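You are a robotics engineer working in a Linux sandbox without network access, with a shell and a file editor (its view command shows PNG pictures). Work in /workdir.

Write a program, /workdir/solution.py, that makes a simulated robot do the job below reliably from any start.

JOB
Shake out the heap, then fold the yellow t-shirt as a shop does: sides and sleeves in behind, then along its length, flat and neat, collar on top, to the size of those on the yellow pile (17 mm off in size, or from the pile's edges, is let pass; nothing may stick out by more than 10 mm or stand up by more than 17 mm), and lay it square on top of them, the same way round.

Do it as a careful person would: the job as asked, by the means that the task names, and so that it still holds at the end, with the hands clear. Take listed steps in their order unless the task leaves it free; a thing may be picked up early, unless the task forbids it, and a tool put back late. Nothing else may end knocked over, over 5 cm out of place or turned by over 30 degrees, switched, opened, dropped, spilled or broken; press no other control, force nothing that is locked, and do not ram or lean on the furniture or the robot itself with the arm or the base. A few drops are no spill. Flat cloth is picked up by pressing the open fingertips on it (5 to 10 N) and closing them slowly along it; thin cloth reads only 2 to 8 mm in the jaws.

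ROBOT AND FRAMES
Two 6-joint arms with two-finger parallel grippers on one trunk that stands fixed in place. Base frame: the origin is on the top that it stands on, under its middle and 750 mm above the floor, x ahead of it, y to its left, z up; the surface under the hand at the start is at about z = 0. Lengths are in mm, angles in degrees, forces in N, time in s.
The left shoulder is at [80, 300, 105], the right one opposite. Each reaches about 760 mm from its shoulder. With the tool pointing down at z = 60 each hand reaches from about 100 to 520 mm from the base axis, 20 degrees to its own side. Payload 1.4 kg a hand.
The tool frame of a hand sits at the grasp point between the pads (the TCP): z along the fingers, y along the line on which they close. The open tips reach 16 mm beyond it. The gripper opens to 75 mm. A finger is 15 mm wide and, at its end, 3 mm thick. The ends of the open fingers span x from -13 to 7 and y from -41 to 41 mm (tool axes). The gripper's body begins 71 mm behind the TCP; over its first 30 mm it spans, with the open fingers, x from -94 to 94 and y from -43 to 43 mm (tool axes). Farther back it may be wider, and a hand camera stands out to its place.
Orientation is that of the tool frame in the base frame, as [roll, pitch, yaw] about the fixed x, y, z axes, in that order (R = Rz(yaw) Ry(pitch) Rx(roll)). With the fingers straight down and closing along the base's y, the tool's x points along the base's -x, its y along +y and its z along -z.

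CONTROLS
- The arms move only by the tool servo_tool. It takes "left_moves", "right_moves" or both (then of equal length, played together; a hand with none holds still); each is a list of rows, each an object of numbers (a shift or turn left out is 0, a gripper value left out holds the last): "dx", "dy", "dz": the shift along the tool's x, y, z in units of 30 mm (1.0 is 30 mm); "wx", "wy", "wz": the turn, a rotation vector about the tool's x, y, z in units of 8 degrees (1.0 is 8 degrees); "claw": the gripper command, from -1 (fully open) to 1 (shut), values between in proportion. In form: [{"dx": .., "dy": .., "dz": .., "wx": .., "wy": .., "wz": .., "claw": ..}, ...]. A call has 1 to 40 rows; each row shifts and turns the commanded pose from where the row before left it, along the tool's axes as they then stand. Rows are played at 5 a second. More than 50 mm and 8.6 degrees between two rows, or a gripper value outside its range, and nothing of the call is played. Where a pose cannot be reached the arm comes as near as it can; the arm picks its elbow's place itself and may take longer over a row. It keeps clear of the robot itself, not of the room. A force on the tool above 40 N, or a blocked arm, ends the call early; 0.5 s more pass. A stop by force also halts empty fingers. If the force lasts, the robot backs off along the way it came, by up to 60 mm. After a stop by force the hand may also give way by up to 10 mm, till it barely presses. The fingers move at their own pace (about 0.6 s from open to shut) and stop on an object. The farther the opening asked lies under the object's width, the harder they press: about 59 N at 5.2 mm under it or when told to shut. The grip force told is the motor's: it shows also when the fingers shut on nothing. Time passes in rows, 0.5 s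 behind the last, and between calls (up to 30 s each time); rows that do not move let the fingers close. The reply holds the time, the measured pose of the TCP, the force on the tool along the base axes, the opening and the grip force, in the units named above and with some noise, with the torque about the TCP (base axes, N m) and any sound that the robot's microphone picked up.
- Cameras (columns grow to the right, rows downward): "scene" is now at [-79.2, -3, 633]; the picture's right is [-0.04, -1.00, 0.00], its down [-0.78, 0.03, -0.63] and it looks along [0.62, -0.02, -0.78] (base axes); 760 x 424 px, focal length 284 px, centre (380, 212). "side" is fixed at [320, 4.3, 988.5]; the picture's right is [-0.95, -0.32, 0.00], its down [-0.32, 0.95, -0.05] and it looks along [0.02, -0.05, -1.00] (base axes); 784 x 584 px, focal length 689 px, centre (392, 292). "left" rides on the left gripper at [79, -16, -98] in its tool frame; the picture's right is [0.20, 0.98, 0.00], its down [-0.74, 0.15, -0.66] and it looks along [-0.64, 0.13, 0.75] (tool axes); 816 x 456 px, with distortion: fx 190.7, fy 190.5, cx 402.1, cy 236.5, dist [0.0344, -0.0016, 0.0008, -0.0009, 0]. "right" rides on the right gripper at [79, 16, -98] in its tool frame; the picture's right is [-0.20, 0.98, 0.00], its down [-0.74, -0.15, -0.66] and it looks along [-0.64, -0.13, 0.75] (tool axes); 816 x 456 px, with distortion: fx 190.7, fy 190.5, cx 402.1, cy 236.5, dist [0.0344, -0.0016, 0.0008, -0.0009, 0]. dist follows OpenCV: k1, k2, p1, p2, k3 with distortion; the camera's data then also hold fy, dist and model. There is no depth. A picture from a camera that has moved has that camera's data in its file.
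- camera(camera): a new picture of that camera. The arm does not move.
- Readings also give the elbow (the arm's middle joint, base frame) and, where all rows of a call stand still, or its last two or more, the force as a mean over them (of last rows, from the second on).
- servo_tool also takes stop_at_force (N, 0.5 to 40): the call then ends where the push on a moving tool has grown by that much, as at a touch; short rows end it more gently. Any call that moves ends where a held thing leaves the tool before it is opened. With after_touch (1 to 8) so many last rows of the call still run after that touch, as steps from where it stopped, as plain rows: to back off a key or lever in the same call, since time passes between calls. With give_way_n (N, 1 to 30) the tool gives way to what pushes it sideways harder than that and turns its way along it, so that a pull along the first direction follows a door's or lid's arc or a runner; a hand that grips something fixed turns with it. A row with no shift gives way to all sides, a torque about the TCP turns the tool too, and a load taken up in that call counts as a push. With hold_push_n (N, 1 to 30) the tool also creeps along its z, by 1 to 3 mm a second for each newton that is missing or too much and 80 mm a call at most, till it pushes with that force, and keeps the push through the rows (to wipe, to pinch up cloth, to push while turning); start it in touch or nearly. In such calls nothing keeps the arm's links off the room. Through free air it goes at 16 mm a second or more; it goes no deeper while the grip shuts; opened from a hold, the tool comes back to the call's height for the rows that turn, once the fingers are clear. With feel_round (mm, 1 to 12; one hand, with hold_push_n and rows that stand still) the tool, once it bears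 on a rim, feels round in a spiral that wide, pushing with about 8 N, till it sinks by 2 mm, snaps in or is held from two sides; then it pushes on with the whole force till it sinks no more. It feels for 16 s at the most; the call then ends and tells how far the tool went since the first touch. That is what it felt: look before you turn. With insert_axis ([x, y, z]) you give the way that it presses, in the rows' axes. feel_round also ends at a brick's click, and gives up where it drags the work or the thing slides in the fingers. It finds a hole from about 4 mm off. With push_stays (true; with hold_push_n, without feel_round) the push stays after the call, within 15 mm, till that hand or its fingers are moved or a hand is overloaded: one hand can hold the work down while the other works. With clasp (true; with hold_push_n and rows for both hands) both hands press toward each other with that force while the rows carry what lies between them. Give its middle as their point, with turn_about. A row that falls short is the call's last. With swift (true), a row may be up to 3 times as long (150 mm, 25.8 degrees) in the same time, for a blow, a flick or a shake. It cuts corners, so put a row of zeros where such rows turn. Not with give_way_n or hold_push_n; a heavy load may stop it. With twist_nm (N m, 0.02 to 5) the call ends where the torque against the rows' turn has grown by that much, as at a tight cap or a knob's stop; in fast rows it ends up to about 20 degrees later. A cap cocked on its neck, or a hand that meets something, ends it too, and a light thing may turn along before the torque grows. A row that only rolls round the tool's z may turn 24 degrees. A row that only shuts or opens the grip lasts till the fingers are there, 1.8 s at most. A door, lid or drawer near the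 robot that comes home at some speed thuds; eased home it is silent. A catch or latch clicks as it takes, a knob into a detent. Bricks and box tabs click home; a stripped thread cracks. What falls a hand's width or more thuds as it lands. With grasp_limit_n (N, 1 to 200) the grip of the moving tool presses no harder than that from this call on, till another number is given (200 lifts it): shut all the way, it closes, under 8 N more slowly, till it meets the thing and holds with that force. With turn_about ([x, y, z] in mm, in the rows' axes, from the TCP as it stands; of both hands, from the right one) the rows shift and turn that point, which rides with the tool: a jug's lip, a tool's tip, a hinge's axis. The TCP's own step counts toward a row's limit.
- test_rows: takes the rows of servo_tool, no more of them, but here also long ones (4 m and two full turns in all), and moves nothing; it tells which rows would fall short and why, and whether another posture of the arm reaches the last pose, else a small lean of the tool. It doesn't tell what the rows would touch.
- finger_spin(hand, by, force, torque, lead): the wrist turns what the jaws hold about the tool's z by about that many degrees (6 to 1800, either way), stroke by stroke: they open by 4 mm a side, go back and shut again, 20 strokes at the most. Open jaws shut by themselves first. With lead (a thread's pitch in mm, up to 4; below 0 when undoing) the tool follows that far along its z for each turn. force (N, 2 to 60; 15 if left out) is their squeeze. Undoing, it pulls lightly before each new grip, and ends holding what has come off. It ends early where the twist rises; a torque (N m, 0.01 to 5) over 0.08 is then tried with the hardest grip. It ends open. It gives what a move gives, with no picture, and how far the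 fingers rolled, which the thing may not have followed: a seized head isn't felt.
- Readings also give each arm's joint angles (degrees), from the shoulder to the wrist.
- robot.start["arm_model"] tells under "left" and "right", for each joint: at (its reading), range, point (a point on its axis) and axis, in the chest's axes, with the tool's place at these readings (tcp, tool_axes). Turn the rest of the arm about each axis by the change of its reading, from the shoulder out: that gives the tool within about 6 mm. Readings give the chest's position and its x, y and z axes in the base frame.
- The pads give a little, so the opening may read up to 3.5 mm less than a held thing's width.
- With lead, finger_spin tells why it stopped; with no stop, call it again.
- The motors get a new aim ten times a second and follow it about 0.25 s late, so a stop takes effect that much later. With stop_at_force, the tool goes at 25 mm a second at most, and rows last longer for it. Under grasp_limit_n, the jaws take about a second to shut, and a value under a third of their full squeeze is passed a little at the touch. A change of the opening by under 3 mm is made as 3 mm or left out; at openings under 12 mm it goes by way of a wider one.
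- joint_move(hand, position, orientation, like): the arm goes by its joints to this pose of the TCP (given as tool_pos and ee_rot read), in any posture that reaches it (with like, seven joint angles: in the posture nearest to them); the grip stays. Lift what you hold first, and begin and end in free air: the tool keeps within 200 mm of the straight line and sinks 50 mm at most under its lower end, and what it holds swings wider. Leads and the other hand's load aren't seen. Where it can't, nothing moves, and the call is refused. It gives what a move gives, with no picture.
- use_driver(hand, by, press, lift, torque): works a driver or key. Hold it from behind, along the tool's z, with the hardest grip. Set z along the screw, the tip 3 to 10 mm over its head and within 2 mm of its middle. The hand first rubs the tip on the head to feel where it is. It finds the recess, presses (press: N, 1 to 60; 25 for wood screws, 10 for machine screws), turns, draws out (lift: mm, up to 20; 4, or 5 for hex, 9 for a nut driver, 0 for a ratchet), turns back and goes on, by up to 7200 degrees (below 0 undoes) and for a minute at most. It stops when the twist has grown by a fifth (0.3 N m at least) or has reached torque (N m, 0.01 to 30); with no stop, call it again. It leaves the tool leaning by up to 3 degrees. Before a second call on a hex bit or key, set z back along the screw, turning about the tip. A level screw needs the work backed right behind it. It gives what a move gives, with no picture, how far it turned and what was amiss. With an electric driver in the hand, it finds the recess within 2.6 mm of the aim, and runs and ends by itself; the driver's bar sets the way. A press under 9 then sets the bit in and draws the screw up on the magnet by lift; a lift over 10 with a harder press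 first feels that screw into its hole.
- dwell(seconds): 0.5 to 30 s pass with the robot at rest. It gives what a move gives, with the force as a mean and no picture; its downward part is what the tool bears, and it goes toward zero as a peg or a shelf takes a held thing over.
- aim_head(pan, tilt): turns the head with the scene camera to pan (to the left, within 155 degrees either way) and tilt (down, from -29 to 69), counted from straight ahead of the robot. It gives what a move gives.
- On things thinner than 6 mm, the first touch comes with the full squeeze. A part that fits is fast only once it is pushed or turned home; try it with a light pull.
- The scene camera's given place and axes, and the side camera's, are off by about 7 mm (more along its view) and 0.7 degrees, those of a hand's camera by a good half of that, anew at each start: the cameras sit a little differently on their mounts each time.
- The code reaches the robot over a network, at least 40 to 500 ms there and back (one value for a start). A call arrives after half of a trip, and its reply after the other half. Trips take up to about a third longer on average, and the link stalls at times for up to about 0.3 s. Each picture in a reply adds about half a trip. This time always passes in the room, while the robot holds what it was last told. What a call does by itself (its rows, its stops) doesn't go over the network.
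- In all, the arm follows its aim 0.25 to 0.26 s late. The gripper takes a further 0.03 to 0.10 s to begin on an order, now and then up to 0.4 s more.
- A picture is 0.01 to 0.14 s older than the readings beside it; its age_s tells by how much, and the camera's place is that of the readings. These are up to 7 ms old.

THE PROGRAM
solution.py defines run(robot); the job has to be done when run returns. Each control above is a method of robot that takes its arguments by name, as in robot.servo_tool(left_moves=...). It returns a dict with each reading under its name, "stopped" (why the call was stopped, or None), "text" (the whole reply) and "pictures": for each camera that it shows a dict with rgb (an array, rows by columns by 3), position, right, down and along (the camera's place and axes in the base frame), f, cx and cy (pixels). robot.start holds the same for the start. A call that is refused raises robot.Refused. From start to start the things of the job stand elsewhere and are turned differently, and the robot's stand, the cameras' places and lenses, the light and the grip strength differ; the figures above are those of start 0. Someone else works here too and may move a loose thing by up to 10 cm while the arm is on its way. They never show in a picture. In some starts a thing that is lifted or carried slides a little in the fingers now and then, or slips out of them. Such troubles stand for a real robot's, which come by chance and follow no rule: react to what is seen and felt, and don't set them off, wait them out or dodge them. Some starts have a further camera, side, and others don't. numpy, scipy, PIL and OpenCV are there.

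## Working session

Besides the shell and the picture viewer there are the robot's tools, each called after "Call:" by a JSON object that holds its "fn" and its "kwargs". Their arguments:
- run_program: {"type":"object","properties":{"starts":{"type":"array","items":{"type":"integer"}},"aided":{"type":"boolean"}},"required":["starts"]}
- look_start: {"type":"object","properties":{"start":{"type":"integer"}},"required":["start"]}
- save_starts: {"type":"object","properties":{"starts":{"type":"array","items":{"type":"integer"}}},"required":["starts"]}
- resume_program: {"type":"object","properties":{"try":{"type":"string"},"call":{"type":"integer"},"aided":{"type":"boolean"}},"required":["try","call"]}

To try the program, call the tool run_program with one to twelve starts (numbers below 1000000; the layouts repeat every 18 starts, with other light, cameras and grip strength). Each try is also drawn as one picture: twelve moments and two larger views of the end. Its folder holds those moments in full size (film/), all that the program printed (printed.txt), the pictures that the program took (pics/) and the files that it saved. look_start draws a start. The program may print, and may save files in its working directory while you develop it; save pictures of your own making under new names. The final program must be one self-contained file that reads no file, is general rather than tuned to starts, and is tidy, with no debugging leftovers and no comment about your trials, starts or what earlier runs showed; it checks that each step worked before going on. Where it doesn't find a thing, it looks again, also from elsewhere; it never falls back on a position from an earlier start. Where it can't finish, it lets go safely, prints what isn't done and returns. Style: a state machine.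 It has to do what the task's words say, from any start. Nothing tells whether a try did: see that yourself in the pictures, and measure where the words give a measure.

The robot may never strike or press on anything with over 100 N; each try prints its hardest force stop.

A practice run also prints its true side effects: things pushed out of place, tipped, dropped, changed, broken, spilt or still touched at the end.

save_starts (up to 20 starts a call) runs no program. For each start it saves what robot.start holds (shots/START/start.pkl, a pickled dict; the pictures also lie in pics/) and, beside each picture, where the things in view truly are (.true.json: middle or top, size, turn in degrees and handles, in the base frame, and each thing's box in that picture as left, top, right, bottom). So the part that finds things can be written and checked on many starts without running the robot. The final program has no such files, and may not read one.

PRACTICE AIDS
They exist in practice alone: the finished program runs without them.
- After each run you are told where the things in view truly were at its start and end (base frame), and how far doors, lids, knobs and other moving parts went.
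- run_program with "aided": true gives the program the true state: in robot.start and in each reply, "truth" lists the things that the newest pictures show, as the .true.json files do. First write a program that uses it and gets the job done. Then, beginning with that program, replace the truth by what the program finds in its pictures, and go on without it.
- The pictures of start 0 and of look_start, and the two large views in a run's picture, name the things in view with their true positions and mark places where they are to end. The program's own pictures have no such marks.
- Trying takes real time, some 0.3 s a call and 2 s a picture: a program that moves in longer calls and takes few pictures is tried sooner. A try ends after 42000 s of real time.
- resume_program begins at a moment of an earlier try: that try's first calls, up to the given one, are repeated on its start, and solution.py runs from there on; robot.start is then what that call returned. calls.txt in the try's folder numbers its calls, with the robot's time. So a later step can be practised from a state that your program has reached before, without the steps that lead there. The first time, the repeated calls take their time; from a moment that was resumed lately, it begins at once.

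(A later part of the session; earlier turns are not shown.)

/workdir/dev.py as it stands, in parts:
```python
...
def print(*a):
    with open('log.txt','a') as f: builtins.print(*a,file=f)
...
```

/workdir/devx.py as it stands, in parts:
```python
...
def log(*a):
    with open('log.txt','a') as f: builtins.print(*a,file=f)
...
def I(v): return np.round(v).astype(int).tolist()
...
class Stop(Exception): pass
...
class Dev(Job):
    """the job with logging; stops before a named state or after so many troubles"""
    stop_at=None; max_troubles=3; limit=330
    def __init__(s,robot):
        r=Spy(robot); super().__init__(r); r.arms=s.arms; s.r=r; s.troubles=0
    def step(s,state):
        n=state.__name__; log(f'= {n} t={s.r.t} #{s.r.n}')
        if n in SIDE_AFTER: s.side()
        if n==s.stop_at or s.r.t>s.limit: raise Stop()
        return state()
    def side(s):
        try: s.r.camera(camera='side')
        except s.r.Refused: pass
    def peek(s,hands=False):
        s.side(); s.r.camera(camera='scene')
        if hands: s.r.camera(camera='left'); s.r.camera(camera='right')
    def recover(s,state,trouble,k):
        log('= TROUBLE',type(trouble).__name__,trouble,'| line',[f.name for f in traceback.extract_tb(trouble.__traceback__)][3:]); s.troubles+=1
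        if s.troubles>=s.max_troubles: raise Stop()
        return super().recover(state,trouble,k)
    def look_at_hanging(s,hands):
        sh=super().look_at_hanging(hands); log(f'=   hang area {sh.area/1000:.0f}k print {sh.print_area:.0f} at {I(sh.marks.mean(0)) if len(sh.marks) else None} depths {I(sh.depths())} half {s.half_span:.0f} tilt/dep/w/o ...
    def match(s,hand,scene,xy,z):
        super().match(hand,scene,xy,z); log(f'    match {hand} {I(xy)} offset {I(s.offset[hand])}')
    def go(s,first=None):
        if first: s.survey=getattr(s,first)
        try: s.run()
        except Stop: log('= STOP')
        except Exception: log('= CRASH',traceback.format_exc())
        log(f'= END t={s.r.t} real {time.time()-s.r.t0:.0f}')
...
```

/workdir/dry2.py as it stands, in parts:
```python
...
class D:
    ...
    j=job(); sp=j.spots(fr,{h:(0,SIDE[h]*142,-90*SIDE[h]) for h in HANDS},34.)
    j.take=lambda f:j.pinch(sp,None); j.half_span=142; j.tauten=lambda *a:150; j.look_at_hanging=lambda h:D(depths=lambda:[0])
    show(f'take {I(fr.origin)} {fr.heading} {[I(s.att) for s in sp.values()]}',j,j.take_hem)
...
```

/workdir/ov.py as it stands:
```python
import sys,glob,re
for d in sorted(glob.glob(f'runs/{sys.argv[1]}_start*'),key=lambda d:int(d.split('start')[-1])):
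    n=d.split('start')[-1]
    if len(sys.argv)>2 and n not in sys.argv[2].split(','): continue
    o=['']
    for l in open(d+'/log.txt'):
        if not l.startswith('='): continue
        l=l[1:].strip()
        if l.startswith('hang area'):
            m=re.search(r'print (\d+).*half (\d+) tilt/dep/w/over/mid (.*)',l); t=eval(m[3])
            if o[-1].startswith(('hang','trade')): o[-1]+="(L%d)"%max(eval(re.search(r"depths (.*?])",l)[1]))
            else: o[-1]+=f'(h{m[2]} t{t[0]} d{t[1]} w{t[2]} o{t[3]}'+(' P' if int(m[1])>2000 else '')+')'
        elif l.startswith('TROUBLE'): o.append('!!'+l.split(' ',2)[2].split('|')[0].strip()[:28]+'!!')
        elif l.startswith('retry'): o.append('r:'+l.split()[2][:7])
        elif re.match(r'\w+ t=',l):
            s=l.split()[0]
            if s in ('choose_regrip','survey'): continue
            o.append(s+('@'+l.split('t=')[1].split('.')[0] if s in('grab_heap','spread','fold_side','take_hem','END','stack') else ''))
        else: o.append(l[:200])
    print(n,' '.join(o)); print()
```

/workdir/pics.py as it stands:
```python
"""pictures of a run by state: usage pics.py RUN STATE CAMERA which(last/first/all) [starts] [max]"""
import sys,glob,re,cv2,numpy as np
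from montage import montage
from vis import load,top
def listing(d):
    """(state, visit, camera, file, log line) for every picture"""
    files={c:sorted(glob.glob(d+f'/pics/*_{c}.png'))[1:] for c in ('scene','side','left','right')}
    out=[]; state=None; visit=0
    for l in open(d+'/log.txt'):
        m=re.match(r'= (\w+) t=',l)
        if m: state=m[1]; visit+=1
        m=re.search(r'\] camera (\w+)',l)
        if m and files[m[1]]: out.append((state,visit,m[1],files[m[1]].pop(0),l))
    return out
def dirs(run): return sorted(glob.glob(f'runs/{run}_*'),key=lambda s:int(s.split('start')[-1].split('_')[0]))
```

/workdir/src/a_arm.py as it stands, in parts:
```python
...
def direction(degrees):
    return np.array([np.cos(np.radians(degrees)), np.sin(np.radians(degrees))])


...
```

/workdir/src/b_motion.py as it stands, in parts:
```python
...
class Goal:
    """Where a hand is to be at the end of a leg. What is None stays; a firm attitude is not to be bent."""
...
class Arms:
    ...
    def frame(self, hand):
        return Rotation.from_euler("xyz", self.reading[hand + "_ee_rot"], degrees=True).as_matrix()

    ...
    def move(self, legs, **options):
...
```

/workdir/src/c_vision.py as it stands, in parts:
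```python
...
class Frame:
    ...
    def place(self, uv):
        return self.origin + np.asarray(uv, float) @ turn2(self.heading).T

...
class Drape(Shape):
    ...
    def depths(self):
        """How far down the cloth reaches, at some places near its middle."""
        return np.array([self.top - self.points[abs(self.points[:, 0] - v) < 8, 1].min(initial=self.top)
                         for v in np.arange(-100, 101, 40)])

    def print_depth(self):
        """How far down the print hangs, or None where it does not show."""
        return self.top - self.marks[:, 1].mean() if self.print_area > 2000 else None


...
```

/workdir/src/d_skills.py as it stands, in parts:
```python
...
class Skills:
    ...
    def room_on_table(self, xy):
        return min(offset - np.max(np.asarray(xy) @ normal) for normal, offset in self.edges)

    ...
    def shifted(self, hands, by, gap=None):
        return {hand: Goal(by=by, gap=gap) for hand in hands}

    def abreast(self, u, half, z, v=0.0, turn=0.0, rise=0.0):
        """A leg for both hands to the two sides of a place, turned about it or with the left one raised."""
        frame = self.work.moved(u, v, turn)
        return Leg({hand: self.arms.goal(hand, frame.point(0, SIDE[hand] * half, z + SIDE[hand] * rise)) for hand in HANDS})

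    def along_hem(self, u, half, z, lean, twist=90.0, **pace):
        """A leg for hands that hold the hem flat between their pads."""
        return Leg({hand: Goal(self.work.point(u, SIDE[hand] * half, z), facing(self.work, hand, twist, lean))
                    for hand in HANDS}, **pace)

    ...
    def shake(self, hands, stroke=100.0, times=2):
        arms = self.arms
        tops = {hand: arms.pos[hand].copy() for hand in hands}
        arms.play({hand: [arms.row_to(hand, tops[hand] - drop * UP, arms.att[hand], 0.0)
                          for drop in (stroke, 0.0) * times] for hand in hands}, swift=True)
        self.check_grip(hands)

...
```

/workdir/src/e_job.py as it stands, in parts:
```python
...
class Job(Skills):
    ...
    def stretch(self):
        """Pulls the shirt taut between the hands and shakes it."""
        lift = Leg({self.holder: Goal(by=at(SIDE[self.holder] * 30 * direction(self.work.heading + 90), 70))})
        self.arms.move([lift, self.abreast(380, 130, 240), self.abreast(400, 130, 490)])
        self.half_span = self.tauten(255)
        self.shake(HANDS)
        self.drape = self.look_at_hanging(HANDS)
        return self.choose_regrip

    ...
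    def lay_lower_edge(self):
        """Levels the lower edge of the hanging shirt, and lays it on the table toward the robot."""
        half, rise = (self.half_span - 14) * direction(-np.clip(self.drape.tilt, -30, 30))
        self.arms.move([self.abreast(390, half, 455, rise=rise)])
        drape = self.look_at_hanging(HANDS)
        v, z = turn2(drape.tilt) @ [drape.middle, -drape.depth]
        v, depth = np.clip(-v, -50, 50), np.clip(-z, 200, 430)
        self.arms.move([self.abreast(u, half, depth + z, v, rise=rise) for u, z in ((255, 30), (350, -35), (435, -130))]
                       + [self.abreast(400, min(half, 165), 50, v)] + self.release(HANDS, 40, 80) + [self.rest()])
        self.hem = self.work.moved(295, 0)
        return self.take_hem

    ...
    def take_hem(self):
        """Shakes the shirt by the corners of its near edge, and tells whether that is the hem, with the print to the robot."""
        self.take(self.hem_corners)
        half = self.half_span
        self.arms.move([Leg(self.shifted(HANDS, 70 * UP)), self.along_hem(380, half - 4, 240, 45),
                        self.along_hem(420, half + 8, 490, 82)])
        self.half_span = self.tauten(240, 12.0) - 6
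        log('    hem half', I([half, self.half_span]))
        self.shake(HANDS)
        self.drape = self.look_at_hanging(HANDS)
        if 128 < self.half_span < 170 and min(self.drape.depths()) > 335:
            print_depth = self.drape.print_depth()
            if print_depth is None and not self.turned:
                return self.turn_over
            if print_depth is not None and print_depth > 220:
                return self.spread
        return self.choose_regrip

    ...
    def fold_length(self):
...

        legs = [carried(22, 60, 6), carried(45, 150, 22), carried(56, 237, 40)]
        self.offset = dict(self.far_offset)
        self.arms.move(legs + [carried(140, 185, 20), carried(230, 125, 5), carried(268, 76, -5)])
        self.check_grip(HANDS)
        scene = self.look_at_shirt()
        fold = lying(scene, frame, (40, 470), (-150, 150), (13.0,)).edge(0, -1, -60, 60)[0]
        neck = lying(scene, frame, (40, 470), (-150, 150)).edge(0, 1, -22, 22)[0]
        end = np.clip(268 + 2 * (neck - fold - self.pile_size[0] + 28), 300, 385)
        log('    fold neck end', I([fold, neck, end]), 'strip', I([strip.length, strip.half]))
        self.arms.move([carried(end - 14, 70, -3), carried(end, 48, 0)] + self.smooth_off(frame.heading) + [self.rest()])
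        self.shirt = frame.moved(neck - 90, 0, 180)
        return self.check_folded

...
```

View /workdir/v/a.png

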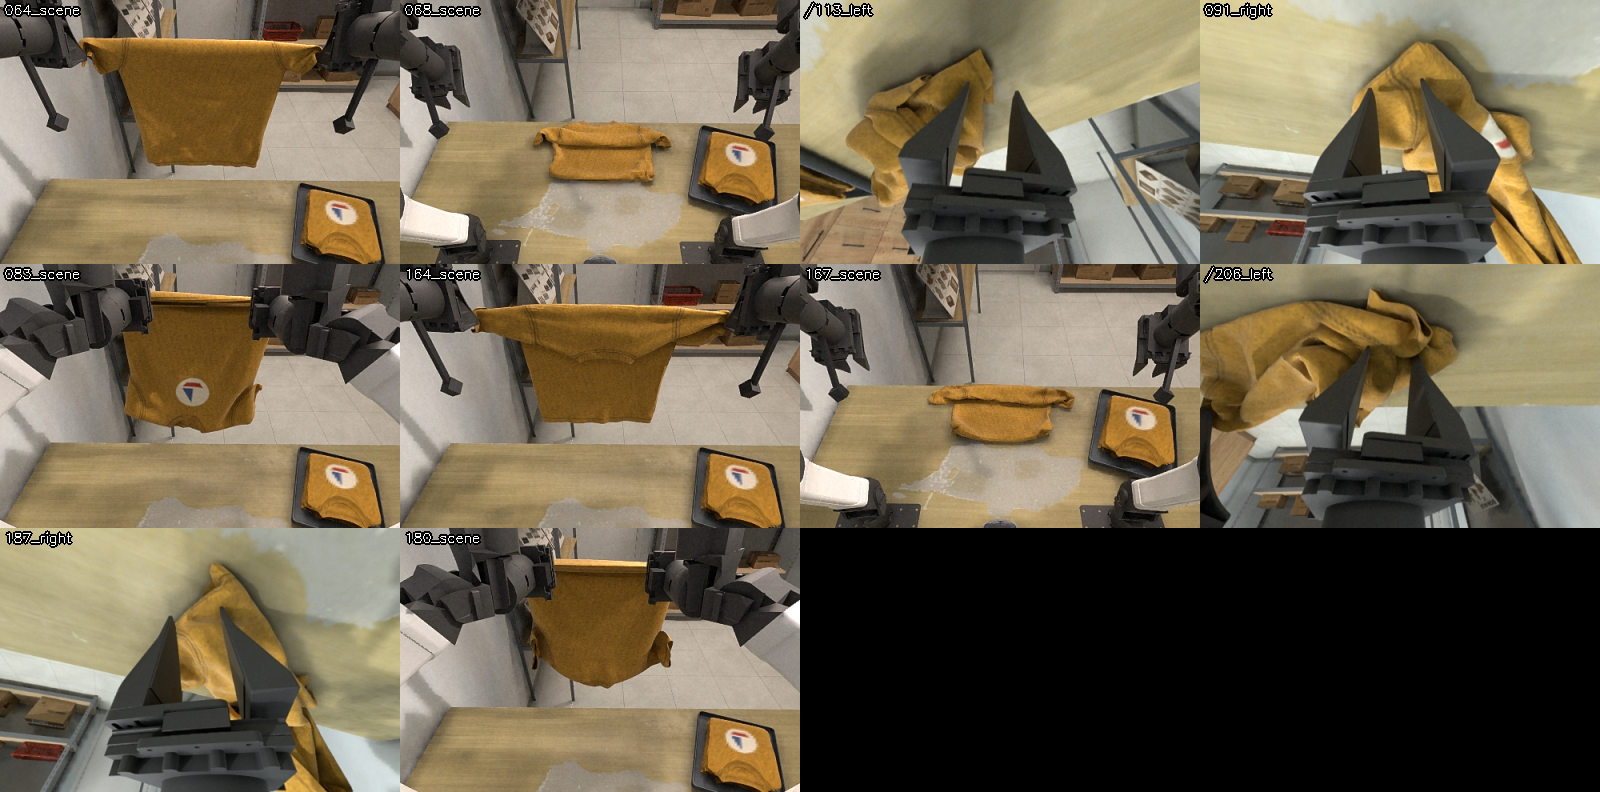

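```bash
cd /workdir && python - <<'EOF'
import glob,re,numpy as np
for d in sorted(glob.glob('runs/044_*')):
    L=[l for l in open(d+'/log.txt')]; o=[]; last=None; k=0
    for l in L:
        if 'match' in l: k=2; continue
        m=re.search(r't=([\d.]+)\]',l)
        if not m: continue
        t=float(m[1])
        if k==1: o.append(f"{t-last:.1f}({re.search(r'[lr](.) ',l.split('| ')[1])[1]},{re.search(r' g([0-9./]+)',l)[1]},F{re.search(r'F.*?,.*?,(.*?)]',l)[1]})")
        k=max(k-1,0); last=t
    print(d[-3:],*o)
EOF
grep -B1 -A1 "^ #37 \|^ #26 " runs/044_start110/log.txt | cut -c1-250; sed -n 1,5p runs/044_start110/printed.txt; ls runs/044_start110
```

```text
108 2.5(3,4.6/59,F8) 1.9(3,5.0/41,F8) 10.8(3,3.7/15,F6) 1.4(3,5.0/59,F8) 2.4(3,4.0/59,F7) 2.7(3,3.5/59,F6) 2.1(3,3.5/41,F8) 2.0(3,3.4/59,F8) 2.3(3,6.7/39,F7)
109 2.5(3,3.8/53,F7) 2.3(3,6.7/39,F7) 2.7(3,3.8/53,F7) 2.7(3,4.2/53,F8) 6.7(3,3.8/22,F6) 1.5(3,3.2/53,F7) 1.7(3,4.8/53,F6) 1.5(3,3.8/53,F6) 6.5(3,3.8/9,F7) 2.7(3,4.2/53,F7)
110 2.3(3,3.9/35,F6) 7.0(3,3.4/53,F8) 2.8(3,3.6/54,F8) 2.2(3,3.9/53,F6) 11.0(3,4.2/15,F7) 2.2(3,4.9/35,F7) 2.7(3,3.9/53,F8) 6.6(3,3.6/18,F8) 1.6(3,4.7/54,F8)
111 2.7(3,4.0/54,F8) 2.2(3,5.0/36,F7) 2.3(3,3.1/54,F8) 2.5(3,3.4/54,F7) 6.6(3,4.0/15,F8) 2.8(3,4.3/54,F7) 2.3(3,4.3/38,F7) 2.5(3,5.3/54,F8) 2.6(3,4.3/54,F8)
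112 6.7(3,3.0/23,F7) 2.7(3,3.8/51,F8) 2.8(3,3.8/50,F8) 1.7(3,3.4/50,F9) 2.0(3,4.3/33,F7) 1.7(3,5.1/50,F8) 2.1(3,3.9/31,F8) 10.8(3,4.3/16,F5) 6.3(3,3.8/15,F7)
113 6.5(3,8.7/29,F8) 6.9(3,4.1/55,F8) 2.2(3,5.0/34,F7) 2.4(3,4.5/55,F8) 6.8(3,5.0/55,F8) 6.3(3,7.2/28,F6) 2.4(3,3.7/55,F6) 6.5(3,4.5/15,F8) 2.0(3,6.0/32,F7)
115 2.6(3,3.6/59,F6) 2.6(3,2.9/58,F7) 2.7(3,3.6/58,F7) 2.7(3,4.0/58,F8) 2.0(3,3.2/47,F7) 2.2(3,5.8/35,F7) 2.8(4,6.1/33,F6) 1.4(3,3.6/58,F6) 6.6(3,3.2/25,F6) 1.6(3,3.6/58,F6) 1.9(3,4.3/36,F6)
117 1.8(3,3.8/60,F6) 6.6(3,4.1/19,F8) 2.7(3,3.8/60,F8) 2.6(3,4.0/60,F9) 2.4(3,4.1/60,F8) 6.7(3,3.6/10,F8) 2.0(3,3.2/60,F7) 6.4(3,2.3/23,F5) 2.2(3,3.8/37,F8) 2.7(3,3.4/60,F8)
120 2.1(3,3.6/31,F8) 6.8(3,3.7/14,F6) 2.8(3,3.2/50,F7) 2.9(3,3.6/50,F7) 2.4(3,4.4/33,F8) 2.8(3,4.1/50,F7) 2.8(3,3.7/50,F7) 2.8(3,3.7/50,F6)
122 2.4(3,7.8/54,F7) 11.1(3,3.9/20,F7) 6.7(3,3.5/26,F6) 6.9(3,3.5/20,F8) 2.3(3,5.5/38,F7) 6.7(3,3.9/18,F6) 6.7(3,4.7/19,F8)
123 6.6(3,4.0/16,F6) 2.5(3,3.3/53,F7) 2.5(3,4.4/53,F8) 2.4(3,4.4/53,F7) 2.6(3,4.4/53,F8) 6.6(3,3.1/10,F6) 2.4(3,4.6/53,F7) 2.0(3,3.3/53,F8) 6.2(3,4.2/19,F8) 6.5(3,4.2/17,F8)
125 6.8(3,6.2/30,F8) 6.6(3,2.3/13,F7) 6.7(3,3.1/25,F8) 2.6(3,4.3/57,F7) 6.6(3,6.2/27,F8) 6.9(3,2.7/26,F8) 2.7(3,4.7/57,F8) 1.6(3,4.3/57,F7) 2.9(3,4.3/57,F8)
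 #25 [360s t=46.1]    | r7 [242,107,22] e[0,0,21] a[3,4,54] F[2,3,9] g41.9/0
 #26 [388s t=48.4]    | r3 [243,108,21] e[0,2,21] a[3,4,54] F[0,0,6] g3.9/35
= hang t=48.4 #26
--
 #36 [574s t=66.1]    | l5 [276,1,19] e[2,1,15] a[0,0,-37] F[2,-3,10] g42.1/0
 #37 [643s t=73.1]    | l3 [273,-4,19] e[0,-3,17] a[0,0,-37] F[0,0,8] g3.4/53
= stretch t=73.1 #37
calls.txt
film
film.png
log.txt
pics
printed.txt
solution.py
```

```bash
cd /workdir && python - <<'EOF'
p='src/e_job.py'; s=open(p).read()
s=s.replace("self.arms.move([self.abreast(390, half, 455, rise=rise)])","self.arms.move([self.abreast(255, half, 460, rise=rise), Leg({}, rows=3)])")
s=s.replace("for u, z in ((255, 30), (350, -35), (435, -130))]","for u, z in ((262, 42), (365, -20), (435, -115))]")
s=s.replace('''        lift = Leg({self.holder: Goal(by=at(SIDE[self.holder] * 30 * direction(self.work.heading + 90), 70))})
''','''        lift = Leg({hand: Goal(by=np.array([0, SIDE[hand] * 25 * (self.arms.pos[OTHER[hand]][2] > 40), 70]))
                    for hand in HANDS if self.arms.pos[hand][2] < 40})
''')
old=s[s.index("        half = self.half_span\n        self.arms.move([Leg(self.shifted(HANDS, 70 * UP)), self.along_hem(380"):s.index("            print_depth = self.drape.print_depth()")]
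new='''        log('=   hem half', I(self.half_span))
        if not 118 < self.half_span < 165:
            return self.stretch
        half = self.half_span = max(self.half_span + 4, 140)
        self.arms.move([Leg(self.shifted(HANDS, 70 * UP)), self.along_hem(380, half - 8, 240, 45),
                        self.along_hem(420, half, 490, 82)])
        self.shake(HANDS)
        self.drape = self.look_at_hanging(HANDS)
        if min(self.drape.depths()) > 335:
'''
s=s.replace(old,new).replace("print_depth > 220","print_depth > 180")
s=s.replace("        end = np.clip(268 + 2 * (neck - fold","""        if self.room_on_table(frame.place([2 * self.pile_size[0] - 25, 0])) < 0:
            log('    overhang, seen neck', neck)
            neck = max(neck, 2 * self.pile_size[0] - 35)
        end = np.clip(268 + 2 * (neck - fold""")
open(p,'w').write(s)
s=open('dry2.py').read()
s=s.replace("j.tauten=lambda *a:150; j.look_at_hanging=lambda h:D(depths=lambda:[0])","j.look_at_hanging=lambda h:D(depths=lambda:[0])")
open('dry2.py','w').write(s)
EOF
sed -n '/def fold_length/,/def check_folded/p' src/e_job.py; python dry2.py 2>&1 | grep -v Warn| cut -c1-250 | tail -24; grep -h "fold neck\|= fold_length" -A4 runs/038*/log.txt runs/04[12]*/log.txt | cut -c1-220 | head -20
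```

```text
    def fold_length(self):
        """Takes the hem, with the sides that are turned in on it, and lays it on the shoulders."""
        strips = []

        def hem(scene):
            strip = Spread(scene, self.shirt, 8.0)
            strips.append(strip)
            if strip.half > self.pile_size[1] / 2 + 15:
                raise Spoilt("the sides are not folded in")
            spots = {}
            for hand in HANDS:
                v = SIDE[hand] * HEM_GRIP
                u = strip.shape.edge(0, -1, v - 14, v + 10)[0]
                spots[hand] = Spot(strip.frame.place([u + 7, v]), facing(strip.frame, hand, 96, 2, 26), 34.0)
            return spots

        self.take(hem, heights=(4.0, 10.0))
        strip, frame = strips[-1], strips[-1].frame

        def carried(u, z, forward):
            return Leg({hand: Goal(at(frame.place([u, SIDE[hand] * HEM_GRIP]) + self.offset[hand], z),
                                   facing(frame, hand, 96, forward, 27)) for hand in HANDS}, pace=35)

        legs = [carried(22, 60, 6), carried(45, 150, 22), carried(56, 237, 40)]
        self.offset = dict(self.far_offset)
        self.arms.move(legs + [carried(140, 185, 20), carried(230, 125, 5), carried(268, 76, -5)])
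        self.check_grip(HANDS)
        scene = self.look_at_shirt()
        fold = lying(scene, frame, (40, 470), (-150, 150), (13.0,)).edge(0, -1, -60, 60)[0]
        neck = lying(scene, frame, (40, 470), (-150, 150)).edge(0, 1, -22, 22)[0]
        if self.room_on_table(frame.place([2 * self.pile_size[0] - 25, 0])) < 0:
            log('    overhang, seen neck', neck)
            neck = max(neck, 2 * self.pile_size[0] - 35)
        end = np.clip(268 + 2 * (neck - fold - self.pile_size[0] + 28), 300, 385)
        log('    fold neck end', I([fold, neck, end]), 'strip', I([strip.length, strip.half]))
        self.arms.move([carried(end - 14, 70, -3), carried(end, 48, 0)] + self.smooth_off(frame.heading) + [self.rest()])
        self.shirt = frame.moved(neck - 90, 0, 180)
        return self.check_folded

    def check_folded(self):
  stretch 5.9s
  trade 12.5s
  stretch 5.9s
lay 240 0 215 6.8s
lay 225 4 260 6.6s
lay 150 0 420 6.6s
lay 165 30 390 7.6s
lay 165 -30 330 7.2s
lay 220 0 340 6.4s
lay 220 20 400 7.4s
lay 190 -24 300 7.2s
turn 8.3s
take [303, -30] 78.0 [[0, 0, -12], [0, 0, 148]] 14.7s
  trade 13.7s
take [285, -30] 90.0 [[10, 1, 5], [9, -4, 155]] 15.5s STRAIN 0.59 [right 0/51 [427, -30, -21, 9, -4, 155] slack 8 body 199]
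  trade 13.7s
take [303, -30] 65.0 [[0, 0, -25], [0, 0, 145]] 13.9s
  trade 13.7s
take [285, 0] 0.0 [[0, 0, -90], [0, 0, 90]] 10.5s
  trade 13.7s
take [285, 30] 20.0 [[0, 0, -70], [0, 0, 110]] 11.1s
  trade 13.7s
take [115, 0] 0.0 [[0, 0, -55], [7, 7, 45]] 9.9s
  trade 13.7s
= fold_length t=127.0 #17
 #18 [165s t=] camera side  [[127,-33,19],[142,34,28],[458,1,15],[457,44,27]] n[554,23,2] open 0.53 top 31.0
 #19 [165s t=] camera scene  [[127,-33,19],[142,34,28],[458,1,15],[457,44,27]] n[554,23,2] open 0.53 top 31.0
 #20 [169s t=133.3]    | l25 [127,68,50] e[0,-2,2] a[-9,-10,-169] F[2,-2,0] g39.7/0 | r25 [135,-90,47] e[-1,-1,-1] a[-9,14,175] F[0,-1,1] g40.6/0
 #21 [169s t=] camera left 
--
= fold_length t=0 #0
 #1 [1s t=] camera side  [[127,-33,19],[142,34,28],[458,1,15],[457,44,27]] n[554,23,2] open 0.53 top 31.0
 #2 [1s t=128.2] aim_head  
 #3 [2s t=] camera scene  [[127,-33,19],[142,34,28],[458,1,15],[457,44,27]] n[554,23,2] open 0.53 top 31.0
 #4 [4s t=132.9]    | l16 [122,60,50] e[3,-1,2] a[2,-21,-94] F[1,-1,0] g33.6/0 | r16 [125,-74,51] e[-3,0,3] a[2,31,98] F[-1,0,0] g33.3/0
```

```bash
cd /workdir && python - <<'EOF'
p='devx.py'; s=open(p).read()
s=s.replace("if n==s.stop_at or s.r.t>s.limit: raise Stop()","if n==s.stop_at or s.r.t>s.limit or (s.r.t>s.unfold_limit and n in ('hang','trade','grab_heap')): raise Stop()")
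s=s.replace("limit=330\n","limit=330; unfold_limit=1e9\n")
open(p,'w').write(s)
EOF
cat > solution.py <<'EOF'
exec(open('/workdir/devx.py').read())
@guarded
def run(robot):
    j=Dev(robot); j.limit=440; j.unfold_limit=230; j.max_troubles=3; j.go()
EOF
cat > /tmp/chk.py <<'EOF'
import builtins,ast,glob
src=''.join(open(f).read() for f in sorted(glob.glob('/workdir/src/[a-z]_*.py')))
t=ast.parse(src); names={n.id for n in ast.walk(t) if isinstance(n,ast.Name) and isinstance(n.ctx,ast.Load)}
defs={n.id for n in ast.walk(t) if isinstance(n,ast.Name) and isinstance(n.ctx,ast.Store)}|{n.name for n in ast.walk(t) if isinstance(n,(ast.FunctionDef,ast.ClassDef,ast.ExceptHandler))}|{n.arg for n in ast.walk(t) if isinstance(n,ast.arg)}|{a.asname or a.name for n in ast.walk(t) if isinstance(n,(ast.Import,ast.ImportFrom)) for a in n.names}
print('undefined',names-defs-set(dir(builtins))); 
attrs={n.attr for n in ast.walk(t) if isinstance(n,ast.Attribute)}
selfl={n.attr for n in ast.walk(t) if isinstance(n,ast.Attribute) and isinstance(n.value,ast.Name) and n.value.id=='self' and isinstance(n.ctx,ast.Load)}
selfs={n.attr for n in ast.walk(t) if isinstance(n,ast.Attribute) and isinstance(n.ctx,ast.Store)}
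print('self undefined',selfl-selfs-defs); print('unused',{d for d in defs if d} -names-attrs); print('long',[i+1 for i,l in enumerate(src.split('\n')) if len(l)>125])
EOF
cp /tmp/chk.py chk.py; python chk.py
```

```text
undefined {'I', 'log'}
self undefined {'peek'}
unused {'optimize', 'run', 'Job', '_'}
long [799, 811, 885, 892, 1091, 1143, 1252]
```

Call:
{"fn": "run_program", "kwargs": {"starts": [126,127,129,130,131,132,134,136,137,138,139,142], "aided": true}}

```text
start 126: the program ran to its end; ended at 325 s after 175 calls; force stops 0; side effects: none; picture: runs/046_start126/film.png
truly, at the start (base frame, mm): yellow t-shirt middle [381.0, 74.0, 33.0], its own corners (two of the hem, then the upper outer ends) [[393.0, 96.0, 1.0], [394.0, 44.0, 2.0], [430.0, -3.0, 1.0], [323.0, 112.0, 1.0]], the middle of its top edge [388.0, 49.0, 69.0], 18% lying open; folded yellow t-shirt middle [365.0, -352.0, 35.0], turned 111.0 degrees; folded yellow t-shirt middle [362.0, -348.0, 14.0], turned 109.0 degrees; stock tray middle [364.0, -349.0, 11.0], turned 110.0 degrees
truly, at the end (base frame, mm): yellow t-shirt middle [413.0, -317.0, 60.0], its own corners (two of the hem, then the upper outer ends) [[320.0, -410.0, 47.0], [278.0, -318.0, 64.0], [458.0, -280.0, 52.0], [439.0, -332.0, 64.0]], the middle of its top edge [344.0, -357.0, 72.0], 26% lying open; folded yellow t-shirt middle [363.0, -338.0, 35.0], turned 109.0 degrees; folded yellow t-shirt middle [359.0, -335.0, 14.0], turned 107.0 degrees; stock tray middle [362.0, -335.0, 11.0], turned 108.0 degrees

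start 127: the program ran to its end; ended at 347 s after 161 calls; force stops 0; side effects: none; picture: runs/046_start127/film.png
truly, at the start (base frame, mm): yellow t-shirt middle [381.0, -38.0, 33.0], its own corners (two of the hem, then the upper outer ends) [[398.0, -19.0, 1.0], [385.0, -70.0, 2.0], [409.0, -125.0, 1.0], [335.0, 14.0, 1.0]], the middle of its top edge [381.0, -64.0, 69.0], 18% lying open; folded yellow t-shirt middle [323.0, -430.0, 35.0], turned 84.0 degrees; folded yellow t-shirt middle [323.0, -419.0, 14.0], turned 82.0 degrees; stock tray middle [323.0, -427.0, 11.0], turned 83.0 degrees
truly, at the end (base frame, mm): yellow t-shirt middle [314.0, -421.0, 62.0], its own corners (two of the hem, then the upper outer ends) [[214.0, -514.0, 38.0], [227.0, -364.0, 47.0], [273.0, -401.0, 64.0], [260.0, -483.0, 71.0]], the middle of its top edge [224.0, -380.0, 66.0], 26% lying open; folded yellow t-shirt middle [323.0, -426.0, 35.0], turned 84.0 degrees; folded yellow t-shirt middle [322.0, -416.0, 14.0], turned 83.0 degrees; stock tray middle [323.0, -422.0, 11.0], turned 84.0 degrees

start 129: the program ran to its end; ended at 245 s after 138 calls; force stops 0; side effects: rs tray was pushed out of place; picture: runs/046_start129/film.png
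truly, at the start (base frame, mm): yellow t-shirt middle [360.0, 333.0, 33.0], its own corners (two of the hem, then the upper outer ends) [[378.0, 351.0, 1.0], [363.0, 301.0, 2.0], [384.0, 245.0, 1.0], [317.0, 387.0, 1.0]], the middle of its top edge [359.0, 307.0, 69.0], 18% lying open; folded yellow t-shirt middle [322.0, 1.0, 35.0], turned 86.0 degrees; folded yellow t-shirt middle [322.0, 10.0, 14.0], turned 84.0 degrees; stock tray middle [323.0, 4.0, 11.0], turned 85.0 degrees
truly, at the end (base frame, mm): yellow t-shirt middle [380.0, 22.0, 24.0], its own corners (two of the hem, then the upper outer ends) [[413.0, -116.0, 2.0], [345.0, -166.0, 6.0], [341.0, 63.0, 7.0], [430.0, 143.0, 1.0]], the middle of its top edge [346.0, 158.0, 20.0], 29% lying open; folded yellow t-shirt middle [321.0, -391.0, 35.0], turned 92.0 degrees; folded yellow t-shirt middle [319.0, -388.0, 14.0], turned 91.0 degrees; stock tray middle [322.0, -384.0, 11.0], turned 92.0 degrees
turn_over: a move ended short of its goal
stretch: a move ended short of its goal

start 130: the program ran to its end; ended at 230 s after 143 calls; force stops 0; side effects: rs tray was pushed out of place; rs tee is still touched; picture: runs/046_start130/film.png
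truly, at the start (base frame, mm): yellow t-shirt middle [324.0, 96.0, 33.0], its own corners (two of the hem, then the upper outer ends) [[340.0, 116.0, 1.0], [331.0, 64.0, 2.0], [358.0, 11.0, 1.0], [275.0, 145.0, 1.0]], the middle of its top edge [326.0, 70.0, 69.0], 18% lying open; folded yellow t-shirt middle [344.0, -266.0, 35.0], turned 119.0 degrees; folded yellow t-shirt middle [341.0, -258.0, 14.0], turned 117.0 degrees; stock tray middle [343.0, -263.0, 11.0], turned 118.0 degrees
truly, at the end (base frame, mm): yellow t-shirt middle [430.0, -3.0, 447.0], its own corners (two of the hem, then the upper outer ends) [[437.0, 138.0, 267.0], [470.0, -75.0, 325.0], [391.0, -193.0, 442.0], [426.0, 192.0, 496.0]], the middle of its top edge [441.0, -37.0, 439.0], 18% lying open

start 131: the program ran to its end; ended at 247 s after 139 calls; force stops 0; side effects: rs tray was pushed out of place; rs tee is still touched; picture: runs/046_start131/film.png
truly, at the start (base frame, mm): yellow t-shirt middle [311.0, 181.0, 33.0], its own corners (two of the hem, then the upper outer ends) [[332.0, 194.0, 1.0], [306.0, 149.0, 2.0], [314.0, 90.0, 1.0], [281.0, 243.0, 1.0]], the middle of its top edge [304.0, 155.0, 69.0], 18% lying open; folded yellow t-shirt middle [294.0, -223.0, 35.0], turned 99.0 degrees; folded yellow t-shirt middle [290.0, -223.0, 14.0], turned 98.0 degrees; stock tray middle [293.0, -220.0, 11.0], turned 99.0 degrees
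truly, at the end (base frame, mm): yellow t-shirt middle [421.0, 38.0, 475.0], its own corners (two of the hem, then the upper outer ends) [[488.0, 90.0, 382.0], [383.0, 183.0, 472.0], [416.0, -157.0, 467.0], [415.0, 166.0, 410.0]], the middle of its top edge [440.0, -86.0, 460.0], 16% lying open

start 132: the program ran to its end; ended at 453 s after 226 calls; force stops 0; side effects: rs tray was pushed out of place; picture: runs/046_start132/film.png
truly, at the start (base frame, mm): yellow t-shirt middle [304.0, 33.0, 33.0], its own corners (two of the hem, then the upper outer ends) [[326.0, 45.0, 1.0], [298.0, 1.0, 2.0], [304.0, -58.0, 1.0], [277.0, 96.0, 1.0]], the middle of its top edge [296.0, 8.0, 69.0], 18% lying open; folded yellow t-shirt middle [347.0, -409.0, 35.0], turned 109.0 degrees; folded yellow t-shirt middle [343.0, -406.0, 14.0], turned 107.0 degrees; stock tray middle [346.0, -406.0, 11.0], turned 108.0 degrees
truly, at the end (base frame, mm): yellow t-shirt middle [404.0, -279.0, 61.0], its own corners (two of the hem, then the upper outer ends) [[320.0, -334.0, 52.0], [330.0, -241.0, 60.0], [388.0, -251.0, 59.0], [342.0, -301.0, 55.0]], the middle of its top edge [292.0, -269.0, 47.0], 25% lying open; folded yellow t-shirt middle [401.0, -279.0, 35.0], turned 90.0 degrees; folded yellow t-shirt middle [400.0, -275.0, 14.0], turned 89.0 degrees; stock tray middle [402.0, -272.0, 11.0], turned 89.0 degrees

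start 134: the program ran to its end; ended at 234 s after 139 calls; force stops 0; side effects: rs tee is still touched; picture: runs/046_start134/film.png
truly, at the start (base frame, mm): yellow t-shirt middle [366.0, -66.0, 33.0], its own corners (two of the hem, then the upper outer ends) [[378.0, -44.0, 1.0], [378.0, -96.0, 2.0], [414.0, -143.0, 1.0], [309.0, -27.0, 1.0]], the middle of its top edge [373.0, -91.0, 69.0], 18% lying open; folded yellow t-shirt middle [338.0, -446.0, 35.0], turned 96.0 degrees; folded yellow t-shirt middle [334.0, -445.0, 14.0], turned 95.0 degrees; stock tray middle [337.0, -443.0, 11.0], turned 96.0 degrees
truly, at the end (base frame, mm): yellow t-shirt middle [423.0, -22.0, 453.0], its own corners (two of the hem, then the upper outer ends) [[389.0, -227.0, 474.0], [397.0, -60.0, 334.0], [420.0, 211.0, 473.0], [445.0, -158.0, 304.0]], the middle of its top edge [453.0, 88.0, 380.0], 18% lying open

start 136: the program ran to its end; ended at 295 s after 141 calls; force stops 0; side effects: rs tray was pushed out of place; picture: runs/046_start136/film.png
truly, at the start (base frame, mm): yellow t-shirt middle [346.0, 422.0, 33.0], its own corners (two of the hem, then the upper outer ends) [[352.0, 446.0, 1.0], [364.0, 396.0, 2.0], [410.0, 357.0, 1.0], [282.0, 447.0, 1.0]], the middle of its top edge [358.0, 399.0, 69.0], 18% lying open; folded yellow t-shirt middle [351.0, -31.0, 35.0], turned 71.0 degrees; folded yellow t-shirt middle [353.0, -27.0, 14.0], turned 69.0 degrees; stock tray middle [352.0, -28.0, 11.0], turned 70.0 degrees
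truly, at the end (base frame, mm): yellow t-shirt middle [351.0, 17.0, 4.0], its own corners (two of the hem, then the upper outer ends) [[144.0, -163.0, 2.0], [113.0, 137.0, 9.0], [402.0, 200.0, 2.0], [492.0, -211.0, 8.0]], the middle of its top edge [547.0, 41.0, 2.0], 96% lying open; folded yellow t-shirt middle [314.0, -379.0, 35.0], turned 93.0 degrees; folded yellow t-shirt middle [310.0, -376.0, 14.0], turned 92.0 degrees; stock tray middle [314.0, -374.0, 11.0], turned 92.0 degrees
fold_side: no clear way for the arm
fold_side: no clear way for the arm

start 137: the program ran to its end; ended at 284 s after 169 calls; force stops 0; side effects: rs tray was pushed out of place; rs tee is still touched; picture: runs/046_start137/film.png
truly, at the start (base frame, mm): yellow t-shirt middle [364.0, 56.0, 33.0], its own corners (two of the hem, then the upper outer ends) [[382.0, 74.0, 1.0], [367.0, 24.0, 2.0], [389.0, -32.0, 1.0], [320.0, 110.0, 1.0]], the middle of its top edge [364.0, 30.0, 69.0], 18% lying open; folded yellow t-shirt middle [317.0, -203.0, 35.0], turned 65.0 degrees; folded yellow t-shirt middle [320.0, -203.0, 14.0], turned 64.0 degrees; stock tray middle [318.0, -201.0, 11.0], turned 65.0 degrees
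truly, at the end (base frame, mm): yellow t-shirt middle [437.0, -14.0, 301.0], its own corners (two of the hem, then the upper outer ends) [[469.0, 167.0, 163.0], [475.0, -48.0, 52.0], [456.0, -189.0, 259.0], [419.0, 126.0, 506.0]], the middle of its top edge [442.0, -112.0, 469.0], 15% lying open

start 138: the program ran to its end; ended at 287 s after 161 calls; force stops 0; side effects: rs tray was pushed out of place; picture: runs/046_start138/film.png
truly, at the start (base frame, mm): yellow t-shirt middle [409.0, 231.0, 33.0], its own corners (two of the hem, then the upper outer ends) [[415.0, 255.0, 1.0], [429.0, 205.0, 2.0], [477.0, 169.0, 1.0], [344.0, 253.0, 1.0]], the middle of its top edge [423.0, 208.0, 69.0], 18% lying open; folded yellow t-shirt middle [370.0, -207.0, 35.0], turned 85.0 degrees; folded yellow t-shirt middle [369.0, -198.0, 14.0], turned 84.0 degrees; stock tray middle [370.0, -204.0, 11.0], turned 85.0 degrees
truly, at the end (base frame, mm): yellow t-shirt middle [376.0, 72.0, 18.0], its own corners (two of the hem, then the upper outer ends) [[442.0, -77.0, 24.0], [205.0, -6.0, 15.0], [242.0, 113.0, 1.0], [560.0, 94.0, 5.0]], the middle of its top edge [421.0, 72.0, 2.0], 41% lying open; folded yellow t-shirt middle [317.0, -398.0, 35.0], turned 90.0 degrees; folded yellow t-shirt middle [316.0, -392.0, 14.0], turned 88.0 degrees; stock tray middle [317.0, -395.0, 11.0], turned 89.0 degrees
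take_hem: the hem does not lie open
turn_over: a move ended short of its goal

start 139: the program ran to its end; ended at 236 s after 134 calls; force stops 0; side effects: none; picture: runs/046_start139/film.png
truly, at the start (base frame, mm): yellow t-shirt middle [319.0, -73.0, 33.0], its own corners (two of the hem, then the upper outer ends) [[336.0, -55.0, 1.0], [323.0, -105.0, 2.0], [345.0, -160.0, 1.0], [274.0, -20.0, 1.0]], the middle of its top edge [319.0, -99.0, 69.0], 18% lying open; folded yellow t-shirt middle [309.0, -438.0, 35.0], turned 102.0 degrees; folded yellow t-shirt middle [305.0, -438.0, 14.0], turned 100.0 degrees; stock tray middle [308.0, -435.0, 11.0], turned 101.0 degrees
truly, at the end (base frame, mm): yellow t-shirt middle [332.0, 1.0, 9.0], its own corners (two of the hem, then the upper outer ends) [[113.0, -35.0, 20.0], [118.0, 7.0, 10.0], [419.0, 10.0, 16.0], [401.0, -17.0, 23.0]], the middle of its top edge [528.0, 5.0, 2.0], 49% lying open; folded yellow t-shirt middle [309.0, -438.0, 35.0], turned 102.0 degrees; folded yellow t-shirt middle [305.0, -438.0, 14.0], turned 100.0 degrees; stock tray middle [308.0, -435.0, 11.0], turned 101.0 degrees
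fold_length: no clear way for the arm
fold_length: no clear way for the arm

start 142: the program ran to its end; ended at 254 s after 144 calls; force stops 0; side effects: rs tee is still touched; picture: runs/046_start142/film.png
truly, at the start (base frame, mm): yellow t-shirt middle [390.0, -102.0, 33.0], its own corners (two of the hem, then the upper outer ends) [[402.0, -80.0, 1.0], [402.0, -132.0, 2.0], [437.0, -180.0, 1.0], [334.0, -62.0, 1.0]], the middle of its top edge [397.0, -128.0, 69.0], 18% lying open; folded yellow t-shirt middle [321.0, -454.0, 35.0], turned 114.0 degrees; folded yellow t-shirt middle [318.0, -448.0, 14.0], turned 112.0 degrees; stock tray middle [320.0, -451.0, 11.0], turned 113.0 degrees
truly, at the end (base frame, mm): yellow t-shirt middle [353.0, 115.0, 19.0], its own corners (two of the hem, then the upper outer ends) [[392.0, 129.0, 48.0], [334.0, 193.0, 6.0], [318.0, 108.0, 1.0], [358.0, -48.0, 13.0]], the middle of its top edge [243.0, 0.0, 8.0], 34% lying open
take_hem: the hem does not lie open
```

```bash
cd /workdir; python ov.py 046; python sheet.py 046 take_hem "" 6
```

```text
126  park_tray park_tray grab_heap@23 hang(L358) hang(L431) stretch(h232 t24 d194 w252 o94 P) trade(L291) stretch(h179 t-14 d245 w276 o2) lay_lower_edge(h179 t0 d246 w276 o0) take_hem@127 hem half 141(h145 t0 d402 w210 o135 P) spread@143 check_spread spread [428, 155, 184, 202, 3] [115, -8] fold_side@153 fold_side@177 fold_length check_folded fetch_tray fetch_tray stack@248 check_stack return_tray END@324

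127  park_tray grab_heap@11 hang(L347) hang(L414) stretch(h223 t22 d206 w276 o77 P) trade(L304) stretch(h198 t-8 d267 w276 o7) lay_lower_edge(h198 t8 d303 w282 o7) take_hem@126 hem half 142(h146 t8 d394 w234 o110 P) spread@153 check_spread spread [413, 156, 210, 194, 3] [114, 9] fold_side@164 fold_side@186 fold_length check_folded fetch_tray fetch_tray stack@255 check_stack return_tray END@346

129  park_tray park_tray grab_heap@25 hang(L318) hang(L479) stretch(h238 t30 d213 w288 o68) trade(L359) stretch(h192 t0 d246 w276 o3) lay_lower_edge(h192 t0 d227 w258 o6) take_hem@127 hem half 138(h142 t10 d386 w234 o124) turn_over !!a move ended short of its go!! park_tray grab_heap@156 hang(L224) hang(L523) r:move stretch !!a move ended short of its go!! park_tray grab_heap@244 STOP END@244

130  park_tray park_tray grab_heap@22 hang(L238) hang(L400) stretch(h221 t-4 d249 w294 o-3) lay_lower_edge(h221 t0 d225 w270 o9) take_hem@97 hem half 137(h141 t-6 d352 w252 o77 P) trade(L410) stretch(h234 t-24 d158 w276 o39) trade(L256) stretch(h192 t12 d222 w222 o146 P) trade(L253) stretch(h220 t-36 d186 w348 o10) trade(L274) stretch(h194 t-20 d162 w240 o26) trade STOP END@230

131  park_tray park_tray grab_heap@23 hang(L272) hang(L538) stretch(h174 t-34 d107 w324 o62) trade(L211) stretch(h161 t-40 d277 w252 o76 P) trade(L416) stretch(h223 t-24 d116 w330 o11) trade(L229) stretch(h171 t-30 d90 w198 o177) trade(L242) stretch(h237 t-24 d125 w312 o62) trade(L258) stretch(h179 t-18 d69 w300 o45) trade STOP END@246

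132  park_tray grab_heap@10 hang(L415) hang(L419) stretch(h217 t28 d179 w306 o18 P) trade(L253) stretch(h161 t26 d102 w276 o78) trade(L186) hang(L468) stretch(h220 t40 d188 w234 o34) trade(L242) stretch(h134 t22 d76 w282 o-6) trade(L122) hang(L484) stretch(h210 t2 d271 w294 o1) lay_lower_edge(h210 t-4 d263 w276 o6) take_hem@261 hem half 133(h140 t8 d379 w258 o81 P) spread@277 check_spread spread [428, 153, 206, 198, -1] [117, -10] fold_side@293 fold_side@315 fold_length check_folded fetch_tray fetch_tray stack@375 check_stack return_tray STOP END@452

134  park_tray grab_heap@9 hang(L234) hang(L486) stretch(h193 t-2 d285 w276 o7) lay_lower_edge(h193 t0 d250 w258 o9) take_hem@82 hem half 133(h140 t0 d321 w264 o42 P) lay_lower_edge(h140 t40 d276 w204 o52 P) take_hem@111 hem half 116 stretch(h179 t-6 d272 w204 o19) trade(L392) stretch(h222 t-40 d156 w228 o24) trade(L229) stretch(h162 t-10 d77 w216 o55) trade(L121) hang(L448) stretch(h219 t12 d131 w228 o149) trade STOP END@234

136  park_tray park_tray grab_heap@31 hang(L337) hang(L494) stretch(h199 t22 d252 w240 o91 P) trade(L344) stretch(h217 t2 d216 w276 o5) lay_lower_edge(h217 t2 d251 w300 o-4) take_hem@154 hem half 141(h145 t-4 d392 w240 o82 P) spread@178 check_spread spread [449, 161, 202, 256, 8] [116, -10] fold_side@190 r:clear r:clear r:clear !!no clear way for the arm!! fold_side@227 r:clear r:clear r:clear !!no clear way for the arm!! fold_side@263 r:clear r:clear r:clear !!no clear way for the arm!! STOP END@294

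137  park_tray park_tray grab_heap@22 hang(L335) hang(L355) hang(L410) stretch(h222 t-40 d162 w270 o65) trade(L351) stretch(h181 t40 d309 w234 o81) trade(L491) stretch(h214 t-6 d212 w240 o30) lay_lower_edge(h214 t-2 d224 w246 o21) take_hem@166 hem half 193 stretch(h263 t18 d232 w240 o77) trade(L351) stretch(h239 t0 d238 w294 o-3) lay_lower_edge(h239 t0 d223 w282 o-3) take_hem@230 hem half 137(h141 t26 d393 w228 o38) lay_lower_edge(h141 t0 d413 w168 o75) take_hem@268 hem half 119(h140 t8 d423 w216 o35 P) trade STOP END@283

138  park_tray park_tray grab_heap@23 hang(L352) hang(L409) stretch(h221 t34 d149 w300 o13) trade(L266) stretch(h120 t-8 d289 w264 o-6) lay_lower_edge(h120 t-40 d256 w174 o72) take_hem@118 !!the hem does not lie open!! park_tray grab_heap@127 hang(L262) hang(L456) stretch(h263 t-18 d237 w282 o84) trade(L342) stretch(h231 t-4 d237 w288 o8) lay_lower_edge(h231 t4 d236 w294 o-3) take_hem@248 hem half 139(h143 t-22 d384 w222 o58) turn_over !!a move ended short of its go!! park_tray grab_heap@286 STOP END@286

139  park_tray grab_heap@9 hang(L236) hang(L516) stretch(h221 t2 d277 w294 o4) lay_lower_edge(h221 t-4 d257 w276 o12) take_hem@78 hem half 141(h145 t-14 d378 w258 o80 P) spread@102 check_spread spread [432, 158, 220, 204, 1] [109, 12] fold_side@112 fold_side@132 fold_length r:clear r:clear r:clear !!no clear way for the arm!! fold_length r:clear r:clear r:clear !!no clear way for the arm!! fold_length r:clear r:clear r:clear !!no clear way for the arm!! STOP END@236

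142  park_tray grab_heap@9 hang(L466) hang(L443) stretch(h242 t40 d173 w306 o70 P) trade(L261) stretch(h217 t-4 d195 w282 o4) trade(L296) stretch(h203 t-14 d198 w258 o101 P) trade(L258) stretch(h211 t0 d199 w282 o3) lay_lower_edge(h211 t4 d186 w276 o2) take_hem@179 hem half 139(h143 t20 d337 w246 o4 P) lay_lower_edge(h143 t-40 d286 w138 o111) take_hem@203 !!the hem does not lie open!! park_tray grab_heap@212 hang(L326) hang STOP END@253

16
```

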